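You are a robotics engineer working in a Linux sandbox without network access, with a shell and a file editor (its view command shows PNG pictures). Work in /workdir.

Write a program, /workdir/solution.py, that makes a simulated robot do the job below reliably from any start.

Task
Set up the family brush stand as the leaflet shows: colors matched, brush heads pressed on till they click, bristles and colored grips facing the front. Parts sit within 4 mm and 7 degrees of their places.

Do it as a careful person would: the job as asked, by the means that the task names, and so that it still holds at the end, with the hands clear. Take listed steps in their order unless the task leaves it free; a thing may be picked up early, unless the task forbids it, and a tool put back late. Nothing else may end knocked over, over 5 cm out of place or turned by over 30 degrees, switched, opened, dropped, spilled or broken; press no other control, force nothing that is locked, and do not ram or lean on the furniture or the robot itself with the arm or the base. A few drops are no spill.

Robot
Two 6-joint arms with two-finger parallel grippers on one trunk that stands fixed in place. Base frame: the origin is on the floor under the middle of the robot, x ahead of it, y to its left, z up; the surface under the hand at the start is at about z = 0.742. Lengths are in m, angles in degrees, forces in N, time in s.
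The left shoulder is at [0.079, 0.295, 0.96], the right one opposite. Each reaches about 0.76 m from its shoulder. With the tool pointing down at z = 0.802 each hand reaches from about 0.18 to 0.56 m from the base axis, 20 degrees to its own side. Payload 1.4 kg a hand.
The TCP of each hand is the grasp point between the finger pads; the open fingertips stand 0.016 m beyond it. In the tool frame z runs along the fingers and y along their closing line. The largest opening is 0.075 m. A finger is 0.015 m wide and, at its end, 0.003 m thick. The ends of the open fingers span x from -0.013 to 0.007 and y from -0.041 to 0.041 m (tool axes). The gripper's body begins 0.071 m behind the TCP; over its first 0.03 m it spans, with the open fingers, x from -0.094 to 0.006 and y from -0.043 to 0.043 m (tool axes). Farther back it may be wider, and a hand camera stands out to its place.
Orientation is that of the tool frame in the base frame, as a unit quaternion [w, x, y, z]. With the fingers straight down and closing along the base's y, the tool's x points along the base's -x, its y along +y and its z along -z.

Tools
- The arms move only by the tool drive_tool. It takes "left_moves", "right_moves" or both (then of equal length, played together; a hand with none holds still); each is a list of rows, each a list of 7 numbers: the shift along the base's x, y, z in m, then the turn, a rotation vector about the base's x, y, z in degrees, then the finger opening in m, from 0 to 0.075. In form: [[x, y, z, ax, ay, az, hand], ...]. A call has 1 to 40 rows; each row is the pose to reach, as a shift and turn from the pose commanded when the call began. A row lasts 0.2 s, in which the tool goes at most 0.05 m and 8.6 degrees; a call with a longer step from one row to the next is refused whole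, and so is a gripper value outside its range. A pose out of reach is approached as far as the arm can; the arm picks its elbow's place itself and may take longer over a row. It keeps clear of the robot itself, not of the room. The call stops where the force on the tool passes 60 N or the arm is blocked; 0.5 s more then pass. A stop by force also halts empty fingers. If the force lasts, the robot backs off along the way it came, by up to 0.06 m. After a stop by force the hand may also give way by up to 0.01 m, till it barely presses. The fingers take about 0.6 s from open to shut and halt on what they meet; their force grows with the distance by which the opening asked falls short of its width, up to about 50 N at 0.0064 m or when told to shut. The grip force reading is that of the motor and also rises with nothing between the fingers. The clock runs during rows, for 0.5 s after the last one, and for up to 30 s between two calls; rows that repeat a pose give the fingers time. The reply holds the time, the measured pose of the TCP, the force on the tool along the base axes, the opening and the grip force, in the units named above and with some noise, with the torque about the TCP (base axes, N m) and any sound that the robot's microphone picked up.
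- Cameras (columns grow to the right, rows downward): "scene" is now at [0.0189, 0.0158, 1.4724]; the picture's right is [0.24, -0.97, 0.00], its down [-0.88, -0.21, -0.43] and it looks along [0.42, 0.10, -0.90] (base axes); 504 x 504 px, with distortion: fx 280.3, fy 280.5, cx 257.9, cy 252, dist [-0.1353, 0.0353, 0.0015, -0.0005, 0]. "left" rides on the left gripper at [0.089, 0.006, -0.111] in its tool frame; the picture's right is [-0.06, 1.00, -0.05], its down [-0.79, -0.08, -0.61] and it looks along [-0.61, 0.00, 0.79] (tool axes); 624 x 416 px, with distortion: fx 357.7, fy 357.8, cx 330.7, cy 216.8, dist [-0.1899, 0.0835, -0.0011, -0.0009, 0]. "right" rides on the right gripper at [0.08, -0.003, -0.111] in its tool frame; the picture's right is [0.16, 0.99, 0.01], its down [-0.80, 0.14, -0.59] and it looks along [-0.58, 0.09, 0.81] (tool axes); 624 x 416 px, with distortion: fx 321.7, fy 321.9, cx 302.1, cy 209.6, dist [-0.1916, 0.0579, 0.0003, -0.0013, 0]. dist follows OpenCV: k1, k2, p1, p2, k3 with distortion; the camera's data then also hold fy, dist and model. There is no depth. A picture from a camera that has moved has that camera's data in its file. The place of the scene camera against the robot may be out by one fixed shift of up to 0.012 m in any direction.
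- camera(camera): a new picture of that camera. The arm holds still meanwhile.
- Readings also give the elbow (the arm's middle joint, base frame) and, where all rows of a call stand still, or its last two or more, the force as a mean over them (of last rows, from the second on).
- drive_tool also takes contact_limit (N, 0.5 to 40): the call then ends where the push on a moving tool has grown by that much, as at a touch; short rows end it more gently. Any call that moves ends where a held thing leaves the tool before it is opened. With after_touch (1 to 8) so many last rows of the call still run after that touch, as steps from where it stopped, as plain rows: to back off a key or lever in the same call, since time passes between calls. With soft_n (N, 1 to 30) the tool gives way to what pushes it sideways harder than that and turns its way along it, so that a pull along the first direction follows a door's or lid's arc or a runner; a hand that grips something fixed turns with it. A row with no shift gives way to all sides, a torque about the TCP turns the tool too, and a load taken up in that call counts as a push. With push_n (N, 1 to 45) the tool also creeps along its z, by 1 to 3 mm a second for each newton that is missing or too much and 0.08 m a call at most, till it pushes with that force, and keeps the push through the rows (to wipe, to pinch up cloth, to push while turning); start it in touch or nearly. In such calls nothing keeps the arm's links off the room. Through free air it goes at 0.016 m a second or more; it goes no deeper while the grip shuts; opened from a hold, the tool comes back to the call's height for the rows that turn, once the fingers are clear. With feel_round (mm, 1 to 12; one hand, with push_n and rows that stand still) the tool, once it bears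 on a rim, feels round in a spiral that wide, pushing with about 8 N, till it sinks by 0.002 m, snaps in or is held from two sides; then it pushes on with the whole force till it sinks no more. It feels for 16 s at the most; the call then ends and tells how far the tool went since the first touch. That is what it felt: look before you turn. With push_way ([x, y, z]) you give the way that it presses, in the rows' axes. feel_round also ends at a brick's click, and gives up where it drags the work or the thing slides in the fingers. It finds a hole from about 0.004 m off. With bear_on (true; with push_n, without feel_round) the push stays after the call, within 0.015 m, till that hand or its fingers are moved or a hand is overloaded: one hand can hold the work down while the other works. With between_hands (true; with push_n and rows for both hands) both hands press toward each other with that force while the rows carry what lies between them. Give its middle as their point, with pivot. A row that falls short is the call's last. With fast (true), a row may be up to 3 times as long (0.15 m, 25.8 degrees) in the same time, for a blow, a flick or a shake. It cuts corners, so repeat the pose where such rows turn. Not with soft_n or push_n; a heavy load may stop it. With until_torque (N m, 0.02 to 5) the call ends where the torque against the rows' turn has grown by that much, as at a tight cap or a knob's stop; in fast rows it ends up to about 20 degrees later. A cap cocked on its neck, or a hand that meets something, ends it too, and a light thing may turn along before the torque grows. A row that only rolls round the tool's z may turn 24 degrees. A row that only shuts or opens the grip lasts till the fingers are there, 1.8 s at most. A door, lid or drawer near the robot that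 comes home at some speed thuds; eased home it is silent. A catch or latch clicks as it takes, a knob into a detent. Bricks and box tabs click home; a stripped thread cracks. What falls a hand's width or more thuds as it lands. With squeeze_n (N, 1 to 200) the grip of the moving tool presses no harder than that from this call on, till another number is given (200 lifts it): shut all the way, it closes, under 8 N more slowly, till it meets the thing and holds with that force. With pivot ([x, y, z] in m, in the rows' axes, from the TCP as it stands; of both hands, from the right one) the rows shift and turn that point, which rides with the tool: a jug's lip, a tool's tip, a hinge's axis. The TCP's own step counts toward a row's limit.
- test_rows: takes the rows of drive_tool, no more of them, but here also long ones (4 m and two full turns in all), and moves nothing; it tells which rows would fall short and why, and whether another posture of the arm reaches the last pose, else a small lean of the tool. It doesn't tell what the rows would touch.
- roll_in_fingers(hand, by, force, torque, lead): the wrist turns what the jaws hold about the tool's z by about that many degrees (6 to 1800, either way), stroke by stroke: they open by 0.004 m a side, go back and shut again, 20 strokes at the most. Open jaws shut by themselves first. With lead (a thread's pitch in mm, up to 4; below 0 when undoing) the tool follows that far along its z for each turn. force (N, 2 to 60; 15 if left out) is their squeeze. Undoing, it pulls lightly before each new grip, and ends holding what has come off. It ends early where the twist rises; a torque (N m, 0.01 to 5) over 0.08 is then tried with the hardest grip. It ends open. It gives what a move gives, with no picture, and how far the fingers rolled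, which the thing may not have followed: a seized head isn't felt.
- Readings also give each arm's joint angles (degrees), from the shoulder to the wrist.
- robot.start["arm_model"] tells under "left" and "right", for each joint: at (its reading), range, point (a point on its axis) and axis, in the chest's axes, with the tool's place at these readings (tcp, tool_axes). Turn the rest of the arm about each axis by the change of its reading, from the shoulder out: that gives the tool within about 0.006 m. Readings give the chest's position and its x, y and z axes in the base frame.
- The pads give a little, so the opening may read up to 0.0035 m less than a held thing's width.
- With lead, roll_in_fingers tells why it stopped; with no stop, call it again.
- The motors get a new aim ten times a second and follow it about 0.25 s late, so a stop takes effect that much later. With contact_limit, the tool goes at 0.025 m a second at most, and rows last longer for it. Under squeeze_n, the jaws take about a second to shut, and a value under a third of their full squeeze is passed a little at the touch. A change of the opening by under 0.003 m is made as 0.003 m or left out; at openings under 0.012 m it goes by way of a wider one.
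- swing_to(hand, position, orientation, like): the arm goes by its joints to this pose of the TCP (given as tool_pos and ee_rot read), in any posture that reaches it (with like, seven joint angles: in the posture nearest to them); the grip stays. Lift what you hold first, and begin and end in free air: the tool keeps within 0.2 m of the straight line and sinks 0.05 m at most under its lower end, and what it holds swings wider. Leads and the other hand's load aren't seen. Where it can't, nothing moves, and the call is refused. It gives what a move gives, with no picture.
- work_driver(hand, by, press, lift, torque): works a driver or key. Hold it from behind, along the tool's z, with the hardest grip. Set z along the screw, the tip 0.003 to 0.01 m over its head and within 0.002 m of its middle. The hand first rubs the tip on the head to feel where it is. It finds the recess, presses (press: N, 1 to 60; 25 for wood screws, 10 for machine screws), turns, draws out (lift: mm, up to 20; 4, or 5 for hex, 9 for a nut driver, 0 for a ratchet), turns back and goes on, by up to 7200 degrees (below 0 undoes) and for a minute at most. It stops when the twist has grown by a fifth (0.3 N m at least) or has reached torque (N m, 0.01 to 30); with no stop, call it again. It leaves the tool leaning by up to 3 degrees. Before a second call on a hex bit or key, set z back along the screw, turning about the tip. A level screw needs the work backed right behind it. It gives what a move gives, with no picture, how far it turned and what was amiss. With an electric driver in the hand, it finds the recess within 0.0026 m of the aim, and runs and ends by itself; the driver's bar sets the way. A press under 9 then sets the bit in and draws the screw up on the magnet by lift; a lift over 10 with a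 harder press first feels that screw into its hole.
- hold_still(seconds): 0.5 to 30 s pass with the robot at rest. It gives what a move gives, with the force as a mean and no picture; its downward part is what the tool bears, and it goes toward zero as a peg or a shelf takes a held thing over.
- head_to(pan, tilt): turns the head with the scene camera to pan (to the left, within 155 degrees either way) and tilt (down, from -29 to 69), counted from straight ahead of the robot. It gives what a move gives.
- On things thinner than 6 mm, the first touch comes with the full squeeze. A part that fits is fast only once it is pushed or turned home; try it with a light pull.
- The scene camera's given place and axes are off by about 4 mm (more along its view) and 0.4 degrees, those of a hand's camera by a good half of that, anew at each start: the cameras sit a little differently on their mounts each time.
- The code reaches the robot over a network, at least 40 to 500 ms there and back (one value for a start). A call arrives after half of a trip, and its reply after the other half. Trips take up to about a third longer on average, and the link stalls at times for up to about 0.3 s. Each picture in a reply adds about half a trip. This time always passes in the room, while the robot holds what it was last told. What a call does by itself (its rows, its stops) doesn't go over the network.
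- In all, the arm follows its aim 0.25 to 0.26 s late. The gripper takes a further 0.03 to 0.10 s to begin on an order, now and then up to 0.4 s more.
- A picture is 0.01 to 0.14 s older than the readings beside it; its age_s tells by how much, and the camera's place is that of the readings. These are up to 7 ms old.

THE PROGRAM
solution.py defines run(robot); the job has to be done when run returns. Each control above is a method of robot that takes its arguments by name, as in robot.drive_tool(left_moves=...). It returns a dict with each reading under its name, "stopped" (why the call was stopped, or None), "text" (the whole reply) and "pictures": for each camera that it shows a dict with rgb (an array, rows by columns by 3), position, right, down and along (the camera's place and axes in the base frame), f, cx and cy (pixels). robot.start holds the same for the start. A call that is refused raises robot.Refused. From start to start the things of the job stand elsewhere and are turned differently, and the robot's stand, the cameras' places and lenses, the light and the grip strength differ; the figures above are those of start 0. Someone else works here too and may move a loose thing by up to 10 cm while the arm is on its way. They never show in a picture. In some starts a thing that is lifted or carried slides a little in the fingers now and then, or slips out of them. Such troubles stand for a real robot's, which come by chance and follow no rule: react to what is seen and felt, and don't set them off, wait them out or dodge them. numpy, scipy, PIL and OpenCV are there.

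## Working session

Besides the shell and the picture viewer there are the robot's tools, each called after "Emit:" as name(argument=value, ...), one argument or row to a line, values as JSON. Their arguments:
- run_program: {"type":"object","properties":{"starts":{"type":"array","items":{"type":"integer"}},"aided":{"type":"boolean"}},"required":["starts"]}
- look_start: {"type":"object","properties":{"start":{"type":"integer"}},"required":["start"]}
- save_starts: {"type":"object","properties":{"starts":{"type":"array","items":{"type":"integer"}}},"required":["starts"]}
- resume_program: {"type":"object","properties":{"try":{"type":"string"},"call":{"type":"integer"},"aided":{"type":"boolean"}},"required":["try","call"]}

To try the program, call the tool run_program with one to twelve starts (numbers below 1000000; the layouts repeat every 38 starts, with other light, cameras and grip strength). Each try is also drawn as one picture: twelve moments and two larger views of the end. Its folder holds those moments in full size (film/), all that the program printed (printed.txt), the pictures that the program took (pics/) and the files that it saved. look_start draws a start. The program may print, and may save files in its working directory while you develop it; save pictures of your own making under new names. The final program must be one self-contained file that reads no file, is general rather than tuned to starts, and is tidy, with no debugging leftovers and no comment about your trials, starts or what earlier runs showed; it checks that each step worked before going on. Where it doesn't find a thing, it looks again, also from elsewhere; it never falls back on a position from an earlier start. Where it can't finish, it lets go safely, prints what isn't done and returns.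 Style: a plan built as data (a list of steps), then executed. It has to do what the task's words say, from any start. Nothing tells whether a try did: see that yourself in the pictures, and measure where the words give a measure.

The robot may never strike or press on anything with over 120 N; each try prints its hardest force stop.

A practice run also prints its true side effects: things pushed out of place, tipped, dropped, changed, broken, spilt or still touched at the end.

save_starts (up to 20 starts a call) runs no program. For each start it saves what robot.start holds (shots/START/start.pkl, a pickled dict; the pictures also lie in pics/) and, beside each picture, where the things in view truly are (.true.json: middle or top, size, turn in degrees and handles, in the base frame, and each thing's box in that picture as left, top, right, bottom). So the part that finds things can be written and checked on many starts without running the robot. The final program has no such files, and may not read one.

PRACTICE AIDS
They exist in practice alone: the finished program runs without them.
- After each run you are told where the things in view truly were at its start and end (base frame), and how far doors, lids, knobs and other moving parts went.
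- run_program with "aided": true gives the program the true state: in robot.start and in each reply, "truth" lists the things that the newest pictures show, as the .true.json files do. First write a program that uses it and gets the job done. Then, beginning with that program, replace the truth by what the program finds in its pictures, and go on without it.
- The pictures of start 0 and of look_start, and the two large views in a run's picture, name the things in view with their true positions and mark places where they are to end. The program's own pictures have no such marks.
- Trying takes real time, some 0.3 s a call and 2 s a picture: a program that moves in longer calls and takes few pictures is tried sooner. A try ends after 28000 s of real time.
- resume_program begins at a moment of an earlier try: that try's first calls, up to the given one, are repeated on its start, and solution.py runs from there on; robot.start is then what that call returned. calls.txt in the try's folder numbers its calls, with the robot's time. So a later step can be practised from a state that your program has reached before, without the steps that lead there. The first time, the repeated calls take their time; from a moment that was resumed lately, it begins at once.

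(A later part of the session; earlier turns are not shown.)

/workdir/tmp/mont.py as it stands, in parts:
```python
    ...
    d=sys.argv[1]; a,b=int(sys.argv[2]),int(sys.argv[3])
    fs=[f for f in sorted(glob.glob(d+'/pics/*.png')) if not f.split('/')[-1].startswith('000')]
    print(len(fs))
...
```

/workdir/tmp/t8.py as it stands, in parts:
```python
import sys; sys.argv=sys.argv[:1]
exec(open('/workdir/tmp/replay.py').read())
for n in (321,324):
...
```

Emit:
run_program(
  starts=[4845,1712,2538,3643,840,608,1647,2851,3337,1493,3835,1905],
)

```text
start 4845: the program ran to its end; ended at 1238 s after 671 calls; force stops 0; side effects: none; picture: runs/066_start4845/film.png
truly, at the start (base frame, m): family brush stand middle [0.544, 0.072, 0.758], turned -18.0 degrees; pink toothbrush handle middle [0.512, 0.319, 0.825], turned -72.0 degrees; pink ring middle [0.47, -0.218, 0.745], turned 173.0 degrees; blue toothbrush handle middle [0.51, 0.259, 0.825], turned -40.0 degrees; blue ring middle [0.511, -0.235, 0.745], turned -112.0 degrees; green toothbrush handle middle [0.514, 0.379, 0.825], turned -115.0 degrees; green ring middle [0.449, -0.156, 0.745], turned 110.0 degrees; floss box middle [0.415, 0.37, 0.764], turned -29.0 degrees; gray drip saucer middle [0.421, -0.268, 0.749], turned 135.0 degrees; yellow rinsing cup middle [0.418, 0.267, 0.781], turned 111.0 degrees; brush head middle [0.532, -0.163, 0.778], turned -90.0 degrees; brush head middle [0.539, -0.207, 0.782], turned -78.0 degrees; brush head middle [0.543, -0.291, 0.778], turned -68.0 degrees; handle tray middle [0.447, 0.322, 0.745], turned -92.0 degrees; brush head tray middle [0.476, -0.22, 0.749], turned -78.0 degrees
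truly, at the end (base frame, m): family brush stand middle [0.544, 0.072, 0.758], turned -18.0 degrees; pink toothbrush handle middle [0.437, 0.107, 0.845], turned -19.0 degrees; pink ring middle [0.437, 0.108, 0.903], turned -149.0 degrees; blue toothbrush handle middle [0.487, 0.091, 0.845], turned -18.0 degrees; blue ring middle [0.487, 0.091, 0.903], turned -96.0 degrees; green toothbrush handle middle [0.535, 0.074, 0.845], turned -18.0 degrees; green ring middle [0.536, 0.074, 0.903], turned 138.0 degrees; floss box middle [0.581, 0.059, 0.784], turned -18.0 degrees; gray drip saucer middle [0.642, 0.038, 0.769], turned 179.0 degrees; yellow rinsing cup middle [0.643, 0.039, 0.805], turned 72.0 degrees; brush head middle [0.535, 0.073, 0.944], turned -16.0 degrees; brush head middle [0.486, 0.089, 0.944], turned -16.0 degrees; brush head middle [0.437, 0.107, 0.944], turned -19.0 degrees; handle tray middle [0.447, 0.322, 0.745], turned -92.0 degrees; brush head tray middle [0.478, -0.22, 0.749], turned -78.0 degrees

start 1712: the program ran to its end; ended at 1349 s after 671 calls; force stops 0; side effects: none; picture: runs/066_start1712/film.png
truly, at the start (base frame, m): family brush stand middle [0.498, 0.17, 0.761], turned -8.0 degrees; pink toothbrush handle middle [0.497, 0.281, 0.828], turned 111.0 degrees; pink ring middle [0.346, -0.332, 0.744], turned 26.0 degrees; blue toothbrush handle middle [0.518, 0.399, 0.828], turned -121.0 degrees; blue ring middle [0.375, -0.129, 0.748], turned -12.0 degrees; green toothbrush handle middle [0.507, 0.34, 0.828], turned 75.0 degrees; green ring middle [0.402, -0.343, 0.744], turned 107.0 degrees; floss box middle [0.431, 0.407, 0.767], turned -98.0 degrees; gray drip saucer middle [0.296,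 -0.227, 0.751], turned 167.0 degrees; yellow rinsing cup middle [0.386, 0.322, 0.784], turned 47.0 degrees; brush head middle [0.433, -0.158, 0.784], turned -155.0 degrees; brush head middle [0.423, -0.217, 0.784], turned -152.0 degrees; brush head middle [0.384, -0.275, 0.78], turned -117.0 degrees; brush head tray middle [0.36, -0.208, 0.752], turned -99.0 degrees; handle tray middle [0.443, 0.352, 0.748], turned -100.0 degrees
truly, at the end (base frame, m): family brush stand middle [0.498, 0.17, 0.761], turned -8.0 degrees; pink toothbrush handle middle [0.387, 0.185, 0.848], turned -5.0 degrees; pink ring middle [0.388, 0.186, 0.906], turned 17.0 degrees; blue toothbrush handle middle [0.439, 0.179, 0.848], turned -8.0 degrees; blue ring middle [0.439, 0.18, 0.906], turned 69.0 degrees; green toothbrush handle middle [0.491, 0.172, 0.848], turned -8.0 degrees; green ring middle [0.491, 0.172, 0.906], turned -155.0 degrees; floss box middle [0.538, 0.165, 0.787], turned 172.0 degrees; gray drip saucer middle [0.601, 0.156, 0.771], turned -174.0 degrees; yellow rinsing cup middle [0.601, 0.158, 0.808], turned 29.0 degrees; brush head middle [0.49, 0.171, 0.946], turned -9.0 degrees; brush head middle [0.439, 0.178, 0.946], turned -8.0 degrees; brush head middle [0.387, 0.184, 0.946], turned -8.0 degrees; handle tray middle [0.443, 0.354, 0.748], turned -100.0 degrees; brush head tray middle [0.362, -0.209, 0.752], turned -100.0 degrees

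start 2538: the program ran to its end; ended at 1638 s after 817 calls; force stops 0; side effects: none; picture: runs/066_start2538/film.png
truly, at the start (base frame, m): family brush stand middle [0.433, 0.026, 0.766], turned 112.0 degrees; pink toothbrush handle middle [0.418, 0.235, 0.833], turned 128.0 degrees; pink ring middle [0.401, -0.399, 0.749], turned -76.0 degrees; blue toothbrush handle middle [0.42, 0.295, 0.833], turned -10.0 degrees; blue ring middle [0.268, -0.337, 0.753], turned 18.0 degrees; green toothbrush handle middle [0.422, 0.355, 0.833], turned -146.0 degrees; green ring middle [0.359, -0.205, 0.753], turned 50.0 degrees; floss box middle [0.337, 0.329, 0.772], turned 111.0 degrees; gray drip saucer middle [0.272, -0.263, 0.756], turned -180.0 degrees; yellow rinsing cup middle [0.301, 0.269, 0.789], turned -142.0 degrees; brush head middle [0.404, -0.206, 0.79], turned -95.0 degrees; brush head middle [0.399, -0.266, 0.79], turned -95.0 degrees; brush head middle [0.394, -0.326, 0.79], turned -95.0 degrees; brush head tray middle [0.336, -0.261, 0.757], turned -95.0 degrees; handle tray middle [0.355, 0.297, 0.753], turned -92.0 degrees
truly, at the end (base frame, m): family brush stand middle [0.433, 0.026, 0.766], turned 112.0 degrees; pink toothbrush handle middle [0.474, -0.079, 0.853], turned 111.0 degrees; pink ring middle [0.474, -0.079, 0.911], turned 21.0 degrees; blue toothbrush handle middle [0.455, -0.029, 0.853], turned 112.0 degrees; blue ring middle [0.456, -0.029, 0.911], turned -29.0 degrees; green toothbrush handle middle [0.435, 0.019, 0.853], turned 112.0 degrees; green ring middle [0.436, 0.019, 0.911], turned 81.0 degrees; floss box middle [0.418, 0.063, 0.792], turned -69.0 degrees; gray drip saucer middle [0.394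, 0.123, 0.776], turned -146.0 degrees; yellow rinsing cup middle [0.394, 0.123, 0.813], turned -166.0 degrees; brush head middle [0.476, -0.078, 0.952], turned 114.0 degrees; brush head middle [0.457, -0.029, 0.952], turned 112.0 degrees; brush head middle [0.437, 0.02, 0.952], turned 111.0 degrees; handle tray middle [0.362, 0.286, 0.753], turned -89.0 degrees; brush head tray middle [0.344, -0.257, 0.757], turned -96.0 degrees; blue pajama top middle [0.608, 0.534, 0.774], its own corners (two of the hem, then the upper outer ends) [[0.633, 0.542, 0.757], [0.612, 0.552, 0.746], [0.555, 0.626, 0.746], [0.627, 0.433, 0.76]], the middle of its top edge [0.556, 0.52, 0.746], 22% lying open

start 3643: the program ran to its end; ended at 1217 s after 676 calls; force stops 0; side effects: none; picture: runs/066_start3643/film.png
truly, at the start (base frame, m): family brush stand middle [0.525, 0.013, 0.752], turned -2.0 degrees; pink toothbrush handle middle [0.532, 0.373, 0.819], turned 41.0 degrees; pink ring middle [0.489, -0.382, 0.735], turned 173.0 degrees; blue toothbrush handle middle [0.531, 0.313, 0.819], turned -112.0 degrees; blue ring middle [0.439, -0.167, 0.739], turned 11.0 degrees; green toothbrush handle middle [0.529, 0.253, 0.819], turned 136.0 degrees; green ring middle [0.398, -0.3, 0.739], turned -170.0 degrees; floss box middle [0.445, 0.331, 0.758], turned -99.0 degrees; gray drip saucer middle [0.407, -0.225, 0.742], turned -93.0 degrees; yellow rinsing cup middle [0.409, 0.286, 0.775], turned -109.0 degrees; brush head middle [0.516, -0.185, 0.775], turned -50.0 degrees; brush head middle [0.504, -0.268, 0.771], turned -74.0 degrees; brush head middle [0.506, -0.303, 0.775], turned -95.0 degrees; handle tray middle [0.466, 0.314, 0.739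], turned -91.0 degrees; brush head tray middle [0.448, -0.238, 0.743], turned -95.0 degrees
truly, at the end (base frame, m): family brush stand middle [0.525, 0.013, 0.752], turned -2.0 degrees; pink toothbrush handle middle [0.413, 0.016, 0.839], turned -2.0 degrees; blue toothbrush handle middle [0.464, 0.014, 0.839], turned 0.0 degrees; blue ring middle [0.464, 0.014, 0.897], turned -27.0 degrees; green toothbrush handle middle [0.517, 0.013, 0.839], turned -1.0 degrees; green ring middle [0.517, 0.013, 0.897], turned 166.0 degrees; floss box middle [0.565, 0.012, 0.778], turned 179.0 degrees; gray drip saucer middle [0.628, 0.01, 0.762], turned -48.0 degrees; yellow rinsing cup middle [0.628, 0.01, 0.799], turned -140.0 degrees; brush head middle [0.517, 0.011, 0.937], turned -2.0 degrees; brush head middle [0.464, 0.012, 0.938], turned 0.0 degrees; brush head middle [0.414, 0.014, 0.937], turned -2.0 degrees; handle tray middle [0.465, 0.314, 0.739], turned -91.0 degrees; brush head tray middle [0.455, -0.236, 0.743], turned -95.0 degrees

start 840: the program ran to its end; ended at 1927 s after 866 calls; force stops 0; side effects: none; picture: runs/066_start840/film.png
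truly, at the start (base frame, m): family brush stand middle [0.559, 0.076, 0.758], turned 160.0 degrees; pink toothbrush handle middle [0.513, 0.289, 0.825], turned 33.0 degrees; pink ring middle [0.423, -0.296, 0.745], turned 20.0 degrees; blue toothbrush handle middle [0.529, 0.408, 0.825], turned 11.0 degrees; blue ring middle [0.511, -0.172, 0.745], turned 54.0 degrees; green ring middle [0.469, -0.29, 0.745], turned 88.0 degrees; floss box middle [0.549, 0.481, 0.76], turned -72.0 degrees; gray drip saucer middle [0.444, -0.237, 0.749], turned -136.0 degrees; yellow rinsing cup middle [0.399, 0.324, 0.781], turned 9.0 degrees; brush head middle [0.534, -0.149, 0.778], turned -65.0 degrees; brush head middle [0.558, -0.237, 0.778], turned -87.0 degrees; brush head middle [0.576, -0.277, 0.782], turned -81.0 degrees; handle tray middle [0.457, 0.356, 0.745], turned -97.0 degrees; brush head tray middle [0.504, -0.228, 0.749], turned -81.0 degrees
truly, at the end (base frame, m): family brush stand middle [0.559, 0.076, 0.758], turned 160.0 degrees; pink toothbrush handle middle [0.664, 0.037, 0.845], turned 160.0 degrees; blue toothbrush handle middle [0.614, 0.054, 0.845], turned 160.0 degrees; blue ring middle [0.614, 0.054, 0.903], turned 25.0 degrees; green toothbrush handle middle [0.565, 0.073, 0.845], turned 160.0 degrees; green ring middle [0.566, 0.073, 0.903], turned 92.0 degrees; floss box middle [0.521, 0.09, 0.784], turned 159.0 degrees; gray drip saucer middle [0.462, 0.111, 0.769], turned -105.0 degrees; yellow rinsing cup middle [0.461, 0.111, 0.805], turned -19.0 degrees; brush head middle [0.664, 0.038, 0.944], turned 159.0 degrees; brush head middle [0.615, 0.056, 0.944], turned 160.0 degrees; brush head middle [0.566, 0.075, 0.944], turned 157.0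 degrees; handle tray middle [0.454, 0.356, 0.745], turned -98.0 degrees; brush head tray middle [0.507, -0.224, 0.749], turned -83.0 degrees

start 608: the program ran to its end; ended at 1178 s after 604 calls; force stops 0; side effects: none; picture: runs/066_start608/film.png
truly, at the start (base frame, m): family brush stand middle [0.48, 0.104, 0.763], turned -88.0 degrees; pink toothbrush handle middle [0.41, 0.433, 0.83], turned 68.0 degrees; pink ring middle [0.416, -0.158, 0.75], turned 30.0 degrees; blue toothbrush handle middle [0.417, 0.373, 0.83], turned 4.0 degrees; blue ring middle [0.455, -0.222, 0.75], turned 125.0 degrees; green toothbrush handle middle [0.423, 0.313, 0.83], turned 24.0 degrees; green ring middle [0.409, -0.222, 0.75], turned -144.0 degrees; floss box middle [0.351, 0.494, 0.765], turned -61.0 degrees; gray drip saucer middle [0.332, -0.185, 0.753], turned -151.0 degrees; yellow rinsing cup middle [0.312, 0.345, 0.786], turned 98.0 degrees; brush head middle [0.478, -0.116, 0.783], turned -92.0 degrees; brush head middle [0.476, -0.174, 0.783], turned -89.0 degrees; brush head middle [0.469, -0.258, 0.783], turned -103.0 degrees; handle tray middle [0.352, 0.366, 0.75], turned -84.0 degrees; brush head tray middle [0.399, -0.187, 0.754], turned -98.0 degrees; toothbrush leaflet middle [0.739, 0.13, 0.874], turned -80.0 degrees
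truly, at the end (base frame, m): family brush stand middle [0.48, 0.104, 0.763], turned -88.0 degrees; pink toothbrush handle middle [0.476, 0.216, 0.85], turned -89.0 degrees; blue toothbrush handle middle [0.478, 0.164, 0.85], turned -88.0 degrees; green toothbrush handle middle [0.48, 0.111, 0.85], turned -88.0 degrees; green ring middle [0.48, 0.111, 0.908], turned -102.0 degrees; floss box middle [0.481, 0.064, 0.789], turned -88.0 degrees; gray drip saucer middle [0.483, -0.001, 0.773], turned -106.0 degrees; yellow rinsing cup middle [0.483, 0.0, 0.81], turned 13.0 degrees; brush head middle [0.478, 0.111, 0.949], turned -86.0 degrees; brush head middle [0.476, 0.164, 0.949], turned -89.0 degrees; brush head middle [0.474, 0.216, 0.949], turned -90.0 degrees; handle tray middle [0.352, 0.366, 0.75], turned -84.0 degrees; brush head tray middle [0.4, -0.187, 0.754], turned -97.0 degrees; blue pajama top middle [0.517, 0.641, 0.771], its own corners (two of the hem, then the upper outer ends) [[0.54, 0.653, 0.754], [0.516, 0.659, 0.743], [0.445, 0.72, 0.743], [0.556, 0.545, 0.757]], the middle of its top edge [0.468, 0.616, 0.743], 22% lying open

start 1647: the program ran to its end; ended at 1581 s after 743 calls; force stops 0; side effects: none; picture: runs/066_start1647/film.png
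truly, at the start (base frame, m): family brush stand middle [0.557, 0.024, 0.754], turned -135.0 degrees; pink toothbrush handle middle [0.551, 0.32, 0.821], turned -30.0 degrees; blue toothbrush handle middle [0.539, 0.378, 0.821], turned -150.0 degrees; blue ring middle [0.461, -0.223, 0.741], turned -54.0 degrees; green toothbrush handle middle [0.564, 0.261, 0.821], turned -74.0 degrees; green ring middle [0.447, -0.324, 0.741], turned 110.0 degrees; floss box middle [0.462, 0.345, 0.76], turned 15.0 degrees; gray drip saucer middle [0.55, -0.403, 0.741], turned -93.0 degrees; yellow rinsing cup middle [0.451, 0.274, 0.778], turned -27.0 degrees; brush head middle [0.556, -0.179, 0.774], turned -86.0 degrees; brush head middle [0.54, -0.258, 0.778], turned -86.0 degrees; brush head middle [0.544, -0.318, 0.778], turned -86.0 degrees; brush head tray middle [0.476, -0.263, 0.745], turned -86.0 degrees; handle tray middle [0.488, 0.306, 0.741], turned -78.0 degrees
truly, at the end (base frame, m): family brush stand middle [0.554, 0.026, 0.754], turned -134.0 degrees; pink toothbrush handle middle [0.631, 0.107, 0.841], turned -133.0 degrees; pink ring middle [0.63, 0.107, 0.899], turned 134.0 degrees; blue toothbrush handle middle [0.595, 0.07, 0.841], turned -134.0 degrees; blue ring middle [0.595, 0.069, 0.899], turned -26.0 degrees; green toothbrush handle middle [0.559, 0.032, 0.841], turned -133.0 degrees; green ring middle [0.559, 0.032, 0.899], turned 138.0 degrees; floss box middle [0.527, -0.003, 0.78], turned 47.0 degrees; gray drip saucer middle [0.482, -0.049, 0.765], turned -48.0 degrees; yellow rinsing cup middle [0.481, -0.05, 0.802], turned -55.0 degrees; brush head middle [0.63, 0.108, 0.94], turned -134.0 degrees; brush head middle [0.594, 0.071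, 0.94], turned -134.0 degrees; brush head middle [0.558, 0.033, 0.941], turned -136.0 degrees; handle tray middle [0.485, 0.306, 0.741], turned -78.0 degrees; brush head tray middle [0.478, -0.26, 0.745], turned -85.0 degrees

start 2851: the program ran to its end; ended at 295 s after 70 calls; force stops 0; side effects: none; picture: runs/066_start2851/film.png
truly, at the start (base frame, m): family brush stand middle [0.565, 0.154, 0.755], turned -89.0 degrees; pink toothbrush handle middle [0.506, 0.475, 0.822], turned -59.0 degrees; pink ring middle [0.481, -0.152, 0.742], turned -152.0 degrees; blue toothbrush handle middle [0.515, 0.416, 0.822], turned -123.0 degrees; blue ring middle [0.489, -0.09, 0.742], turned -52.0 degrees; green ring middle [0.493, -0.248, 0.742], turned -63.0 degrees; floss box middle [0.421, 0.442, 0.761], turned -123.0 degrees; gray drip saucer middle [0.428, -0.16, 0.746], turned 7.0 degrees; yellow rinsing cup middle [0.408, 0.385, 0.778], turned 22.0 degrees; brush head middle [0.545, -0.121, 0.779], turned -97.0 degrees; brush head middle [0.538, -0.181, 0.779], turned -64.0 degrees; brush head middle [0.524, -0.228, 0.775], turned -109.0 degrees; handle tray middle [0.451, 0.406, 0.742], turned -81.0 degrees; brush head tray middle [0.475, -0.173, 0.746], turned -97.0 degrees
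truly, at the end (base frame, m): family brush stand middle [0.565, 0.154, 0.755], turned -89.0 degrees; pink toothbrush handle middle [0.506, 0.475, 0.822], turned -59.0 degrees; pink ring middle [0.481, -0.152, 0.742], turned -152.0 degrees; blue toothbrush handle middle [0.515, 0.416, 0.822], turned -123.0 degrees; blue ring middle [0.489, -0.09, 0.742], turned -52.0 degrees; green toothbrush handle middle [0.525, 0.357, 0.822], turned -24.0 degrees; green ring middle [0.493, -0.248, 0.742], turned -63.0 degrees; floss box middle [0.467, 0.488, 0.752], turned -81.0 degrees; gray drip saucer middle [0.428, -0.16, 0.746], turned 7.0 degrees; yellow rinsing cup middle [0.408, 0.385, 0.778], turned 22.0 degrees; brush head middle [0.545, -0.121, 0.779], turned -97.0 degrees; brush head middle [0.538, -0.181, 0.779], turned -64.0 degrees; brush head middle [0.524, -0.228, 0.775], turned -109.0 degrees; handle tray middle [0.451, 0.406, 0.742], turned -81.0 degrees; brush head tray middle [0.475, -0.173, 0.746], turned -97.0 degrees
Stopped because neither hand can bring the floss to its place. Not done: floss into its slot; saucer into its circle; cup onto the saucer; handles into their sockets, grips to the front; rings onto their handles; grips still to the front; heads pressed on, bristles to the front; everything still in place; each head has clicked, in line with its grip; hands clear

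start 3337: the program ran to its end; ended at 687 s after 324 calls; force stops 0; side effects: none; picture: runs/066_start3337/film.png
truly, at the start (base frame, m): family brush stand middle [0.41, 0.058, 0.77], turned 19.0 degrees; pink toothbrush handle middle [0.371, 0.412, 0.837], turned 166.0 degrees; pink ring middle [0.442, -0.272, 0.758], turned 41.0 degrees; blue toothbrush handle middle [0.359, 0.471, 0.837], turned 7.0 degrees; blue ring middle [0.344, -0.232, 0.757], turned -35.0 degrees; green toothbrush handle middle [0.383, 0.354, 0.837], turned -140.0 degrees; green ring middle [0.339, -0.132, 0.757], turned 81.0 degrees; floss box middle [0.229, 0.46, 0.776], turned -95.0 degrees; gray drip saucer middle [0.318, -0.185, 0.761], turned -118.0 degrees; yellow rinsing cup middle [0.275, 0.369, 0.793], turned 4.0 degrees; brush head middle [0.434, -0.098, 0.79], turned -81.0 degrees; brush head middle [0.41, -0.159, 0.79], turned -78.0 degrees; brush head middle [0.424, -0.247, 0.79], turned -96.0 degrees; handle tray middle [0.307, 0.4, 0.757], turned -79.0 degrees; brush head tray middle [0.371, -0.186, 0.761], turned -79.0 degrees
truly, at the end (base frame, m): family brush stand middle [0.41, 0.058, 0.77], turned 19.0 degrees; pink toothbrush handle middle [0.304, 0.022, 0.857], turned 22.0 degrees; pink ring middle [0.442, -0.272, 0.758], turned 40.0 degrees; blue toothbrush handle middle [0.353, 0.038, 0.857], turned 19.0 degrees; blue ring middle [0.353, 0.038, 0.915], turned 1.0 degrees; green toothbrush handle middle [0.402, 0.056, 0.857], turned 20.0 degrees; green ring middle [0.402, 0.056, 0.915], turned 98.0 degrees; floss box middle [0.447, 0.071, 0.796], turned -160.0 degrees; gray drip saucer middle [0.507, 0.093, 0.781],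 turned -74.0 degrees; yellow rinsing cup middle [0.506, 0.093, 0.817], turned -18.0 degrees; brush head middle [0.436, -0.097, 0.79], turned -82.0 degrees; brush head middle [0.412, -0.159, 0.79], turned -79.0 degrees; brush head middle [0.423, -0.247, 0.79], turned -97.0 degrees; handle tray middle [0.306, 0.399, 0.757], turned -79.0 degrees; brush head tray middle [0.372, -0.185, 0.761], turned -80.0 degrees; blue pajama top middle [0.488, 0.668, 0.779], its own corners (two of the hem, then the upper outer ends) [[0.511, 0.68, 0.761], [0.488, 0.686, 0.751], [0.416, 0.746, 0.75], [0.529, 0.573, 0.765]], the middle of its top edge [0.44, 0.642, 0.751], 22% lying open
Stopped because the pink ring is stuck on the tray. Not done: rings onto their handles; grips still to the front; heads pressed on, bristles to the front; everything still in place; each head has clicked, in line with its grip; hands clear

start 1493: the program ran to its end; ended at 1384 s after 646 calls; force stops 0; side effects: none; picture: runs/066_start1493/film.png
truly, at the start (base frame, m): family brush stand middle [0.413, 0.082, 0.77], turned -71.0 degrees; pink toothbrush handle middle [0.383, 0.293, 0.837], turned 179.0 degrees; pink ring middle [0.285, -0.357, 0.753], turned 120.0 degrees; blue toothbrush handle middle [0.384, 0.353, 0.837], turned 111.0 degrees; blue ring middle [0.377, -0.302, 0.757], turned 40.0 degrees; green toothbrush handle middle [0.384, 0.413, 0.837], turned 113.0 degrees; green ring middle [0.378, -0.15, 0.757], turned 150.0 degrees; floss box middle [0.261, 0.395, 0.776], turned -125.0 degrees; gray drip saucer middle [0.307, -0.25, 0.76], turned -86.0 degrees; yellow rinsing cup middle [0.256, 0.318, 0.793], turned -117.0 degrees; brush head middle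 [0.421, -0.167, 0.794], turned -89.0 degrees; brush head middle [0.422, -0.227, 0.794], turned -89.0 degrees; brush head middle [0.444, -0.28, 0.79], turned -89.0 degrees; handle tray middle [0.319, 0.354, 0.757], turned -91.0 degrees; brush head tray middle [0.358, -0.229, 0.761], turned -89.0 degrees; toothbrush leaflet middle [0.711, 0.093, 0.881], turned -90.0 degrees
truly, at the end (base frame, m): family brush stand middle [0.413, 0.082, 0.77], turned -71.0 degrees; pink toothbrush handle middle [0.375, 0.188, 0.857], turned -69.0 degrees; pink ring middle [0.375, 0.188, 0.915], turned 128.0 degrees; blue toothbrush handle middle [0.392, 0.139, 0.857], turned -71.0 degrees; blue ring middle [0.392, 0.14, 0.915], turned 174.0 degrees; green toothbrush handle middle [0.41, 0.09, 0.857], turned -72.0 degrees; green ring middle [0.41, 0.091, 0.915], turned -162.0 degrees; floss box middle [0.425, 0.044, 0.796], turned 109.0 degrees; gray drip saucer middle [0.447, -0.016, 0.78], turned -39.0 degrees; yellow rinsing cup middle [0.447, -0.015, 0.817], turned 134.0 degrees; brush head middle [0.408, 0.09, 0.956], turned -70.0 degrees; brush head middle [0.391, 0.139, 0.956], turned -70.0 degrees; brush head middle [0.374, 0.188, 0.956], turned -71.0 degrees; handle tray middle [0.319, 0.355, 0.757], turned -90.0 degrees; brush head tray middle [0.363, -0.232, 0.761], turned -89.0 degrees; blue pajama top middle [0.529, 0.599, 0.778], its own corners (two of the hem, then the upper outer ends) [[0.553, 0.609, 0.761], [0.53, 0.617, 0.75], [0.464, 0.683, 0.75], [0.562, 0.5, 0.764]], the middle of its top edge [0.479, 0.577, 0.75], 22% lying open

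start 3835: the program ran to its end; ended at 1806 s after 828 calls; force stops 0; side effects: none; picture: runs/066_start3835/film.png
truly, at the start (base frame, m): family brush stand middle [0.568, 0.119, 0.755], turned 1.0 degrees; pink toothbrush handle middle [0.517, 0.412, 0.822], turned 7.0 degrees; pink ring middle [0.531, -0.261, 0.738], turned -136.0 degrees; blue toothbrush handle middle [0.51, 0.352, 0.822], turned -38.0 degrees; blue ring middle [0.493, -0.071, 0.742], turned -112.0 degrees; green toothbrush handle middle [0.525, 0.471, 0.822], turned -33.0 degrees; green ring middle [0.442, -0.259, 0.738], turned 141.0 degrees; floss box middle [0.394, 0.497, 0.761], turned 102.0 degrees; gray drip saucer middle [0.481, -0.17, 0.745], turned -102.0 degrees; yellow rinsing cup middle [0.432, 0.375, 0.778], turned 179.0 degrees; brush head middle [0.545, -0.093, 0.774], turned -116.0 degrees; brush head middle [0.554, -0.138, 0.778], turned -97.0 degrees; brush head middle [0.547, -0.198, 0.778], turned -97.0 degrees; handle tray middle [0.453, 0.42, 0.742], turned -97.0 degrees; brush head tray middle [0.491, -0.131, 0.746], turned -97.0 degrees
truly, at the end (base frame, m): family brush stand middle [0.497, 0.219, 0.755], turned 22.0 degrees; pink toothbrush handle middle [0.392, 0.178, 0.842], turned 21.0 degrees; pink ring middle [0.393, 0.179, 0.899], turned -140.0 degrees; blue toothbrush handle middle [0.441, 0.197, 0.842], turned 20.0 degrees; blue ring middle [0.441, 0.197, 0.9], turned -92.0 degrees; green toothbrush handle middle [0.489, 0.216, 0.842], turned 21.0 degrees; green ring middle [0.49, 0.215, 0.9], turned -152.0 degrees; floss box middle [0.534, 0.234, 0.781], turned 22.0 degrees; gray drip saucer middle [0.593, 0.258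, 0.765], turned -131.0 degrees; yellow rinsing cup middle [0.593, 0.258, 0.802], turned 151.0 degrees; brush head middle [0.49, 0.214, 0.94], turned 23.0 degrees; brush head middle [0.441, 0.195, 0.94], turned 21.0 degrees; brush head middle [0.393, 0.177, 0.94], turned 19.0 degrees; handle tray middle [0.452, 0.42, 0.742], turned -97.0 degrees

start 1905: the program ran to its end; ended at 1458 s after 733 calls; force stops 0; side effects: none; picture: runs/066_start1905/film.png
truly, at the start (base frame, m): family brush stand middle [0.409, 0.081, 0.763], turned 128.0 degrees; pink toothbrush handle middle [0.328, 0.445, 0.83], turned -156.0 degrees; pink ring middle [0.47, -0.307, 0.746], turned -94.0 degrees; blue toothbrush handle middle [0.36, 0.329, 0.83], turned -179.0 degrees; blue ring middle [0.383, -0.133, 0.75], turned 139.0 degrees; green toothbrush handle middle [0.344, 0.387, 0.83], turned 79.0 degrees; green ring middle [0.362, -0.202, 0.75], turned -52.0 degrees; floss box middle [0.223, 0.492, 0.765], turned 17.0 degrees; gray drip saucer middle [0.321, -0.172, 0.754], turned -99.0 degrees; yellow rinsing cup middle [0.236, 0.34, 0.787], turned 173.0 degrees; brush head middle [0.432, -0.124, 0.787], turned -87.0 degrees; brush head middle [0.425, -0.211, 0.783], turned -68.0 degrees; brush head middle [0.44, -0.257, 0.783], turned -89.0 degrees; handle tray middle [0.281, 0.37, 0.75], turned -75.0 degrees; brush head tray middle [0.372, -0.186, 0.754], turned -87.0 degrees; toothbrush leaflet middle [0.696, 0.148, 0.875], turned -67.0 degrees
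truly, at the end (base frame, m): family brush stand middle [0.41, 0.084, 0.763], turned 127.0 degrees; pink toothbrush handle middle [0.477, -0.006, 0.85], turned 126.0 degrees; pink ring middle [0.477, -0.006, 0.908], turned -139.0 degrees; blue toothbrush handle middle [0.445, 0.036, 0.85], turned 127.0 degrees; blue ring middle [0.446, 0.037, 0.908], turned 153.0 degrees; green toothbrush handle middle [0.415, 0.077, 0.85], turned 127.0 degrees; green ring middle [0.415, 0.078, 0.908], turned -20.0 degrees; floss box middle [0.387, 0.116, 0.789], turned -53.0 degrees; gray drip saucer middle [0.348, 0.167, 0.774], turned -59.0 degrees; yellow rinsing cup middle [0.347, 0.167, 0.811], turned -179.0 degrees; brush head middle [0.478, -0.005, 0.949], turned 126.0 degrees; brush head middle [0.447, 0.037, 0.949], turned 126.0 degrees; brush head middle [0.416, 0.078, 0.949], turned 125.0 degrees; handle tray middle [0.281, 0.37, 0.75], turned -75.0 degrees; blue pajama top middle [0.479, 0.648, 0.772], its own corners (two of the hem, then the upper outer ends) [[0.503, 0.66, 0.754], [0.479, 0.666, 0.744], [0.409, 0.728, 0.744], [0.518, 0.552, 0.758]], the middle of its top edge [0.431, 0.623, 0.744], 22% lying open; brush head tray middle [0.37, -0.188, 0.754], turned -87.0 degrees
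```

```bash
cd /workdir && ls runs/066_start2851 runs/066_start2851/pics | tr '\n' ' ' | cut -c1-1500; cut -c1-150 runs/066_start2851/calls.txt | sed -n 28,56p
```

```text
runs/066_start2851: calls.txt film film.png pics printed.txt solution.py  runs/066_start2851/pics: 000_left.json 000_left.png 000_right.json 000_right.png 000_scene.json 000_scene.png 005_scene.json 005_scene.png 008_left.json 008_left.png 010_left.json 010_left.png 013_left.json 013_left.png 015_left.json 015_left.png 018_left.json 018_left.png 020_left.json 020_left.png 025_right.json 025_right.png 027_right.json 027_right.png 030_right.json 030_right.png 032_right.json 032_right.png 035_right.json 035_right.png 040_left.json 040_left.png 043_left.json 043_left.png 045_left.json 045_left.png 049_left.json 049_left.png 051_left.json 051_left.png 059_left.json 059_left.png 063_left.json 063_left.png 065_left.json 065_left.png 068_left.json 068_left.png 070_left.json 070_left.png 073_left.json 073_left.png 076_left.json 076_left.png 079_left.json 079_left.png 082_left.json 082_left.png 085_left.json 085_left.png 088_left.json 088_left.png 091_left.json 091_left.png 
28 73.5 s drive_tool
29 74.9 s drive_tool
30 78.3 s drive_tool
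31 78.5 s camera
32 81.5 s drive_tool
33 81.6 s camera
34 84.1 s drive_tool
35 84.2 s camera
36 86.1 s drive_tool
37 88.1 s drive_tool
38 88.2 s camera
39 91.4 s drive_tool
40 91.5 s camera
41 97.8 s drive_tool
42 98.6 s swing_to
43 99.4 s drive_tool
44 100.6 s drive_tool
45 103.2 s drive_tool
46 103.3 s camera
47 105.7 s drive_tool
48 109.1 s drive_tool
49 109.2 s camera
50 114.7 s drive_tool
51 114.8 s camera
52 119.1 s drive_tool
53 119.2 s camera
54 122.5 s drive_tool
55 122.5 s camera
56 144.7 s drive_tool
```

View /workdir/runs/066_start2851/film.png

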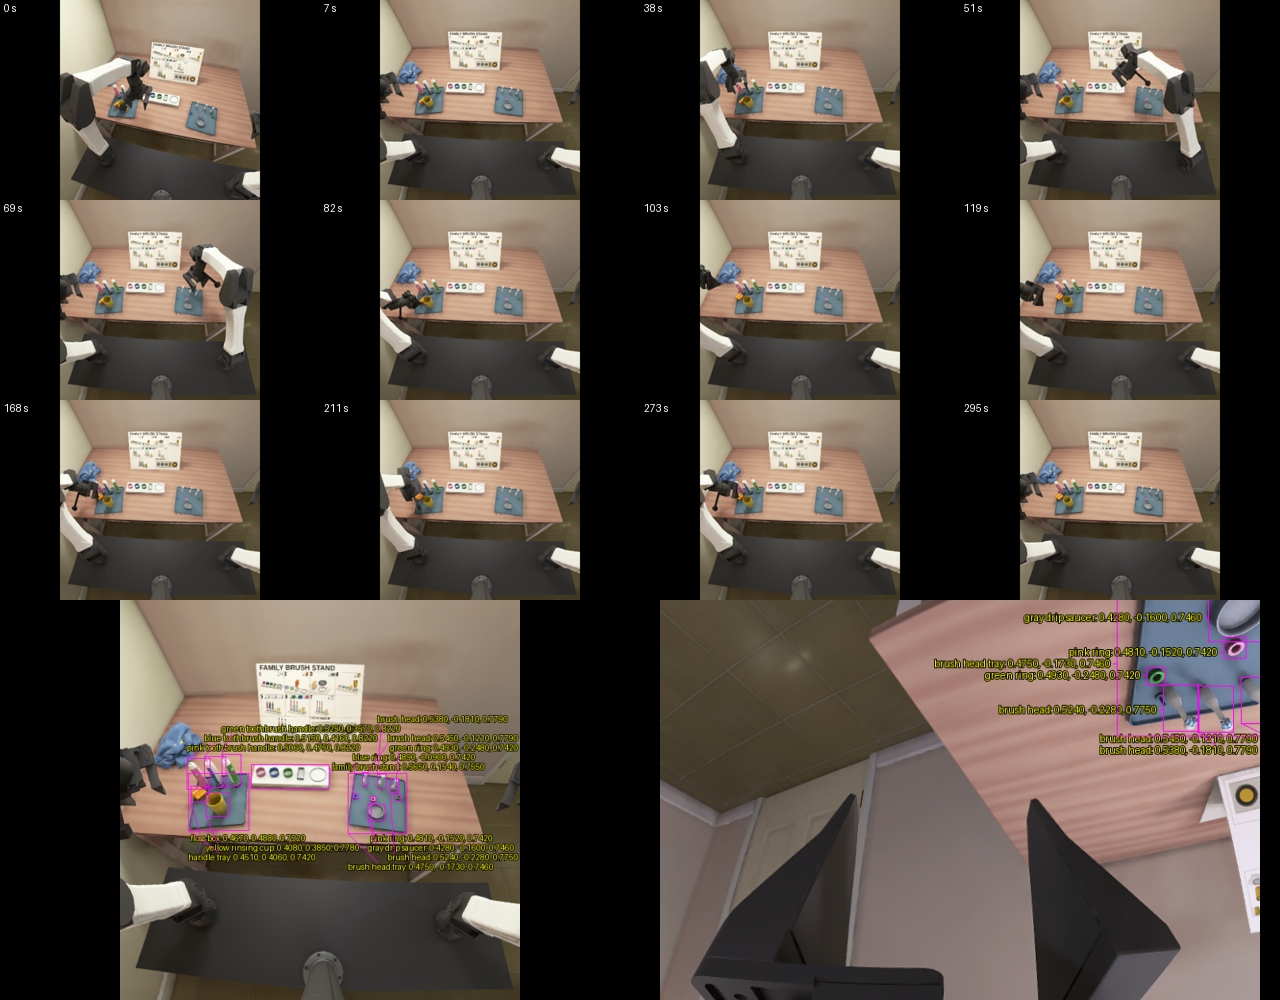

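View /workdir/runs/066_start3835/film.png

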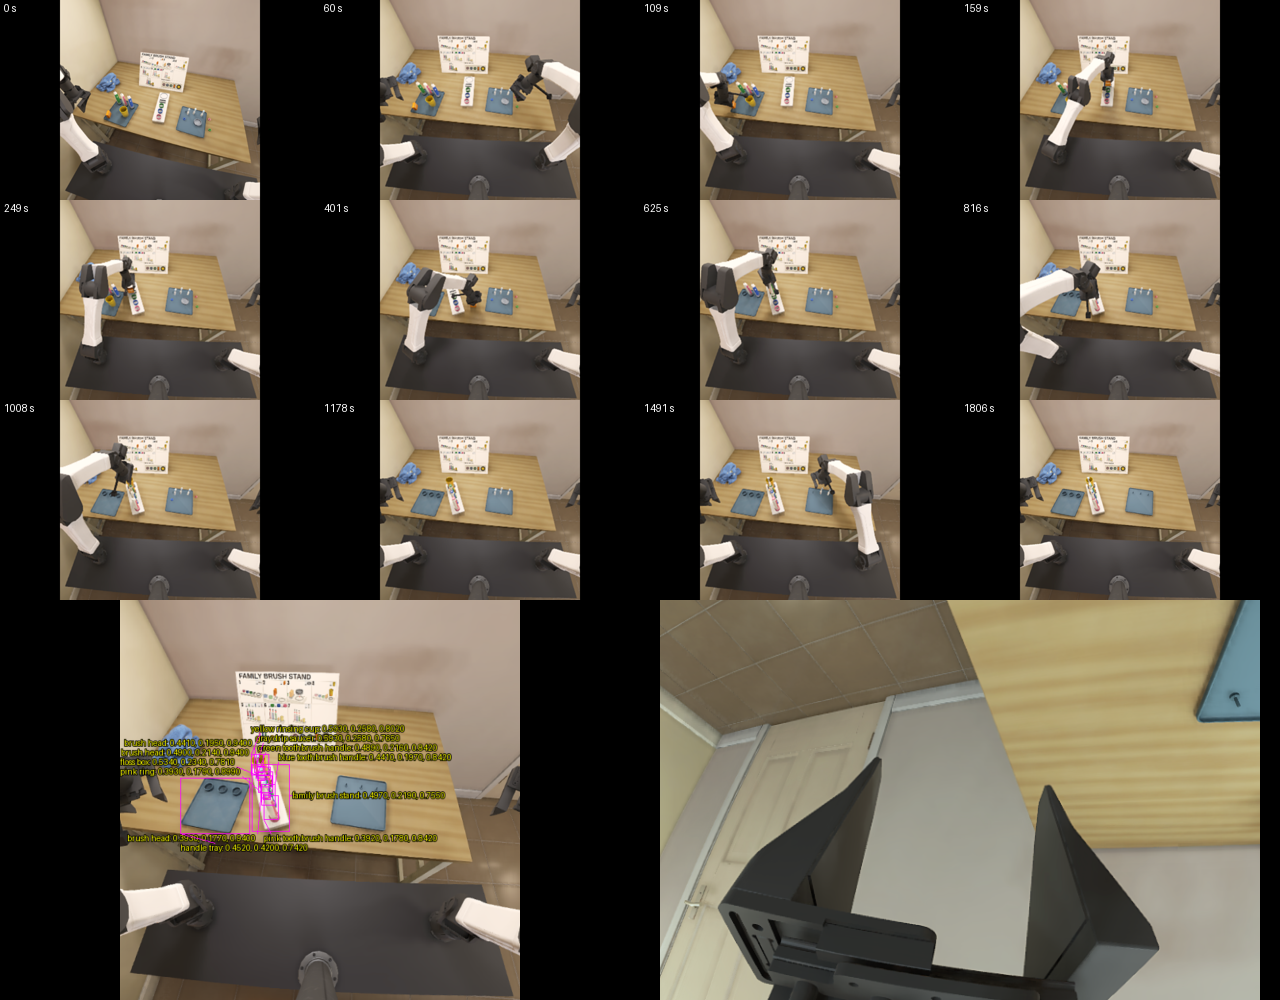

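```bash
cd /workdir && cat > tmp/sheet.py <<'E'
import sys,glob,cv2,numpy as np,json
# sheet.py run t0 t1 [cols] : hand pictures between two robot times
d=glob.glob('/workdir/runs/'+sys.argv[1])[-1]; t0,t1=map(float,sys.argv[2:4]); cols=int(sys.argv[4]) if len(sys.argv)>4 else 4
C=[l.split() for l in open(d+'/calls.txt') if l.split()[-1]=='camera']; P=[f for f in sorted(glob.glob(d+'/pics/*.png'),key=lambda f:int(f.split('/')[-1].split('_')[0])) if '/000_' not in f]
print(len(C),len(P)); ims=[]; W=1560//cols
for c,f in zip(C,P):
    if t0<=float(c[1])<=t1:
        im=cv2.imread(f); im=cv2.resize(im if 'scene' in f else im[::-1,::-1],(W,W*2//3),interpolation=cv2.INTER_AREA); cv2.putText(im,f'{c[0]} {c[1]}s',(3,14),0,.5,(0,255,255),1); ims.append(im)
while len(ims)%cols: ims.append(0*ims[0])
cv2.imwrite('/workdir/tmp/'+(sys.argv[5] if len(sys.argv)>5 else 'a')+'.png',np.vstack([np.hstack(ims[r:r+cols]) for r in range(0,len(ims),cols)]))
E
python3 tmp/sheet.py 066_start3835 140 260 5 a; python3 tmp/sheet.py 066_start2851 88 170 4 b
```

```text
273 273
29 29
```

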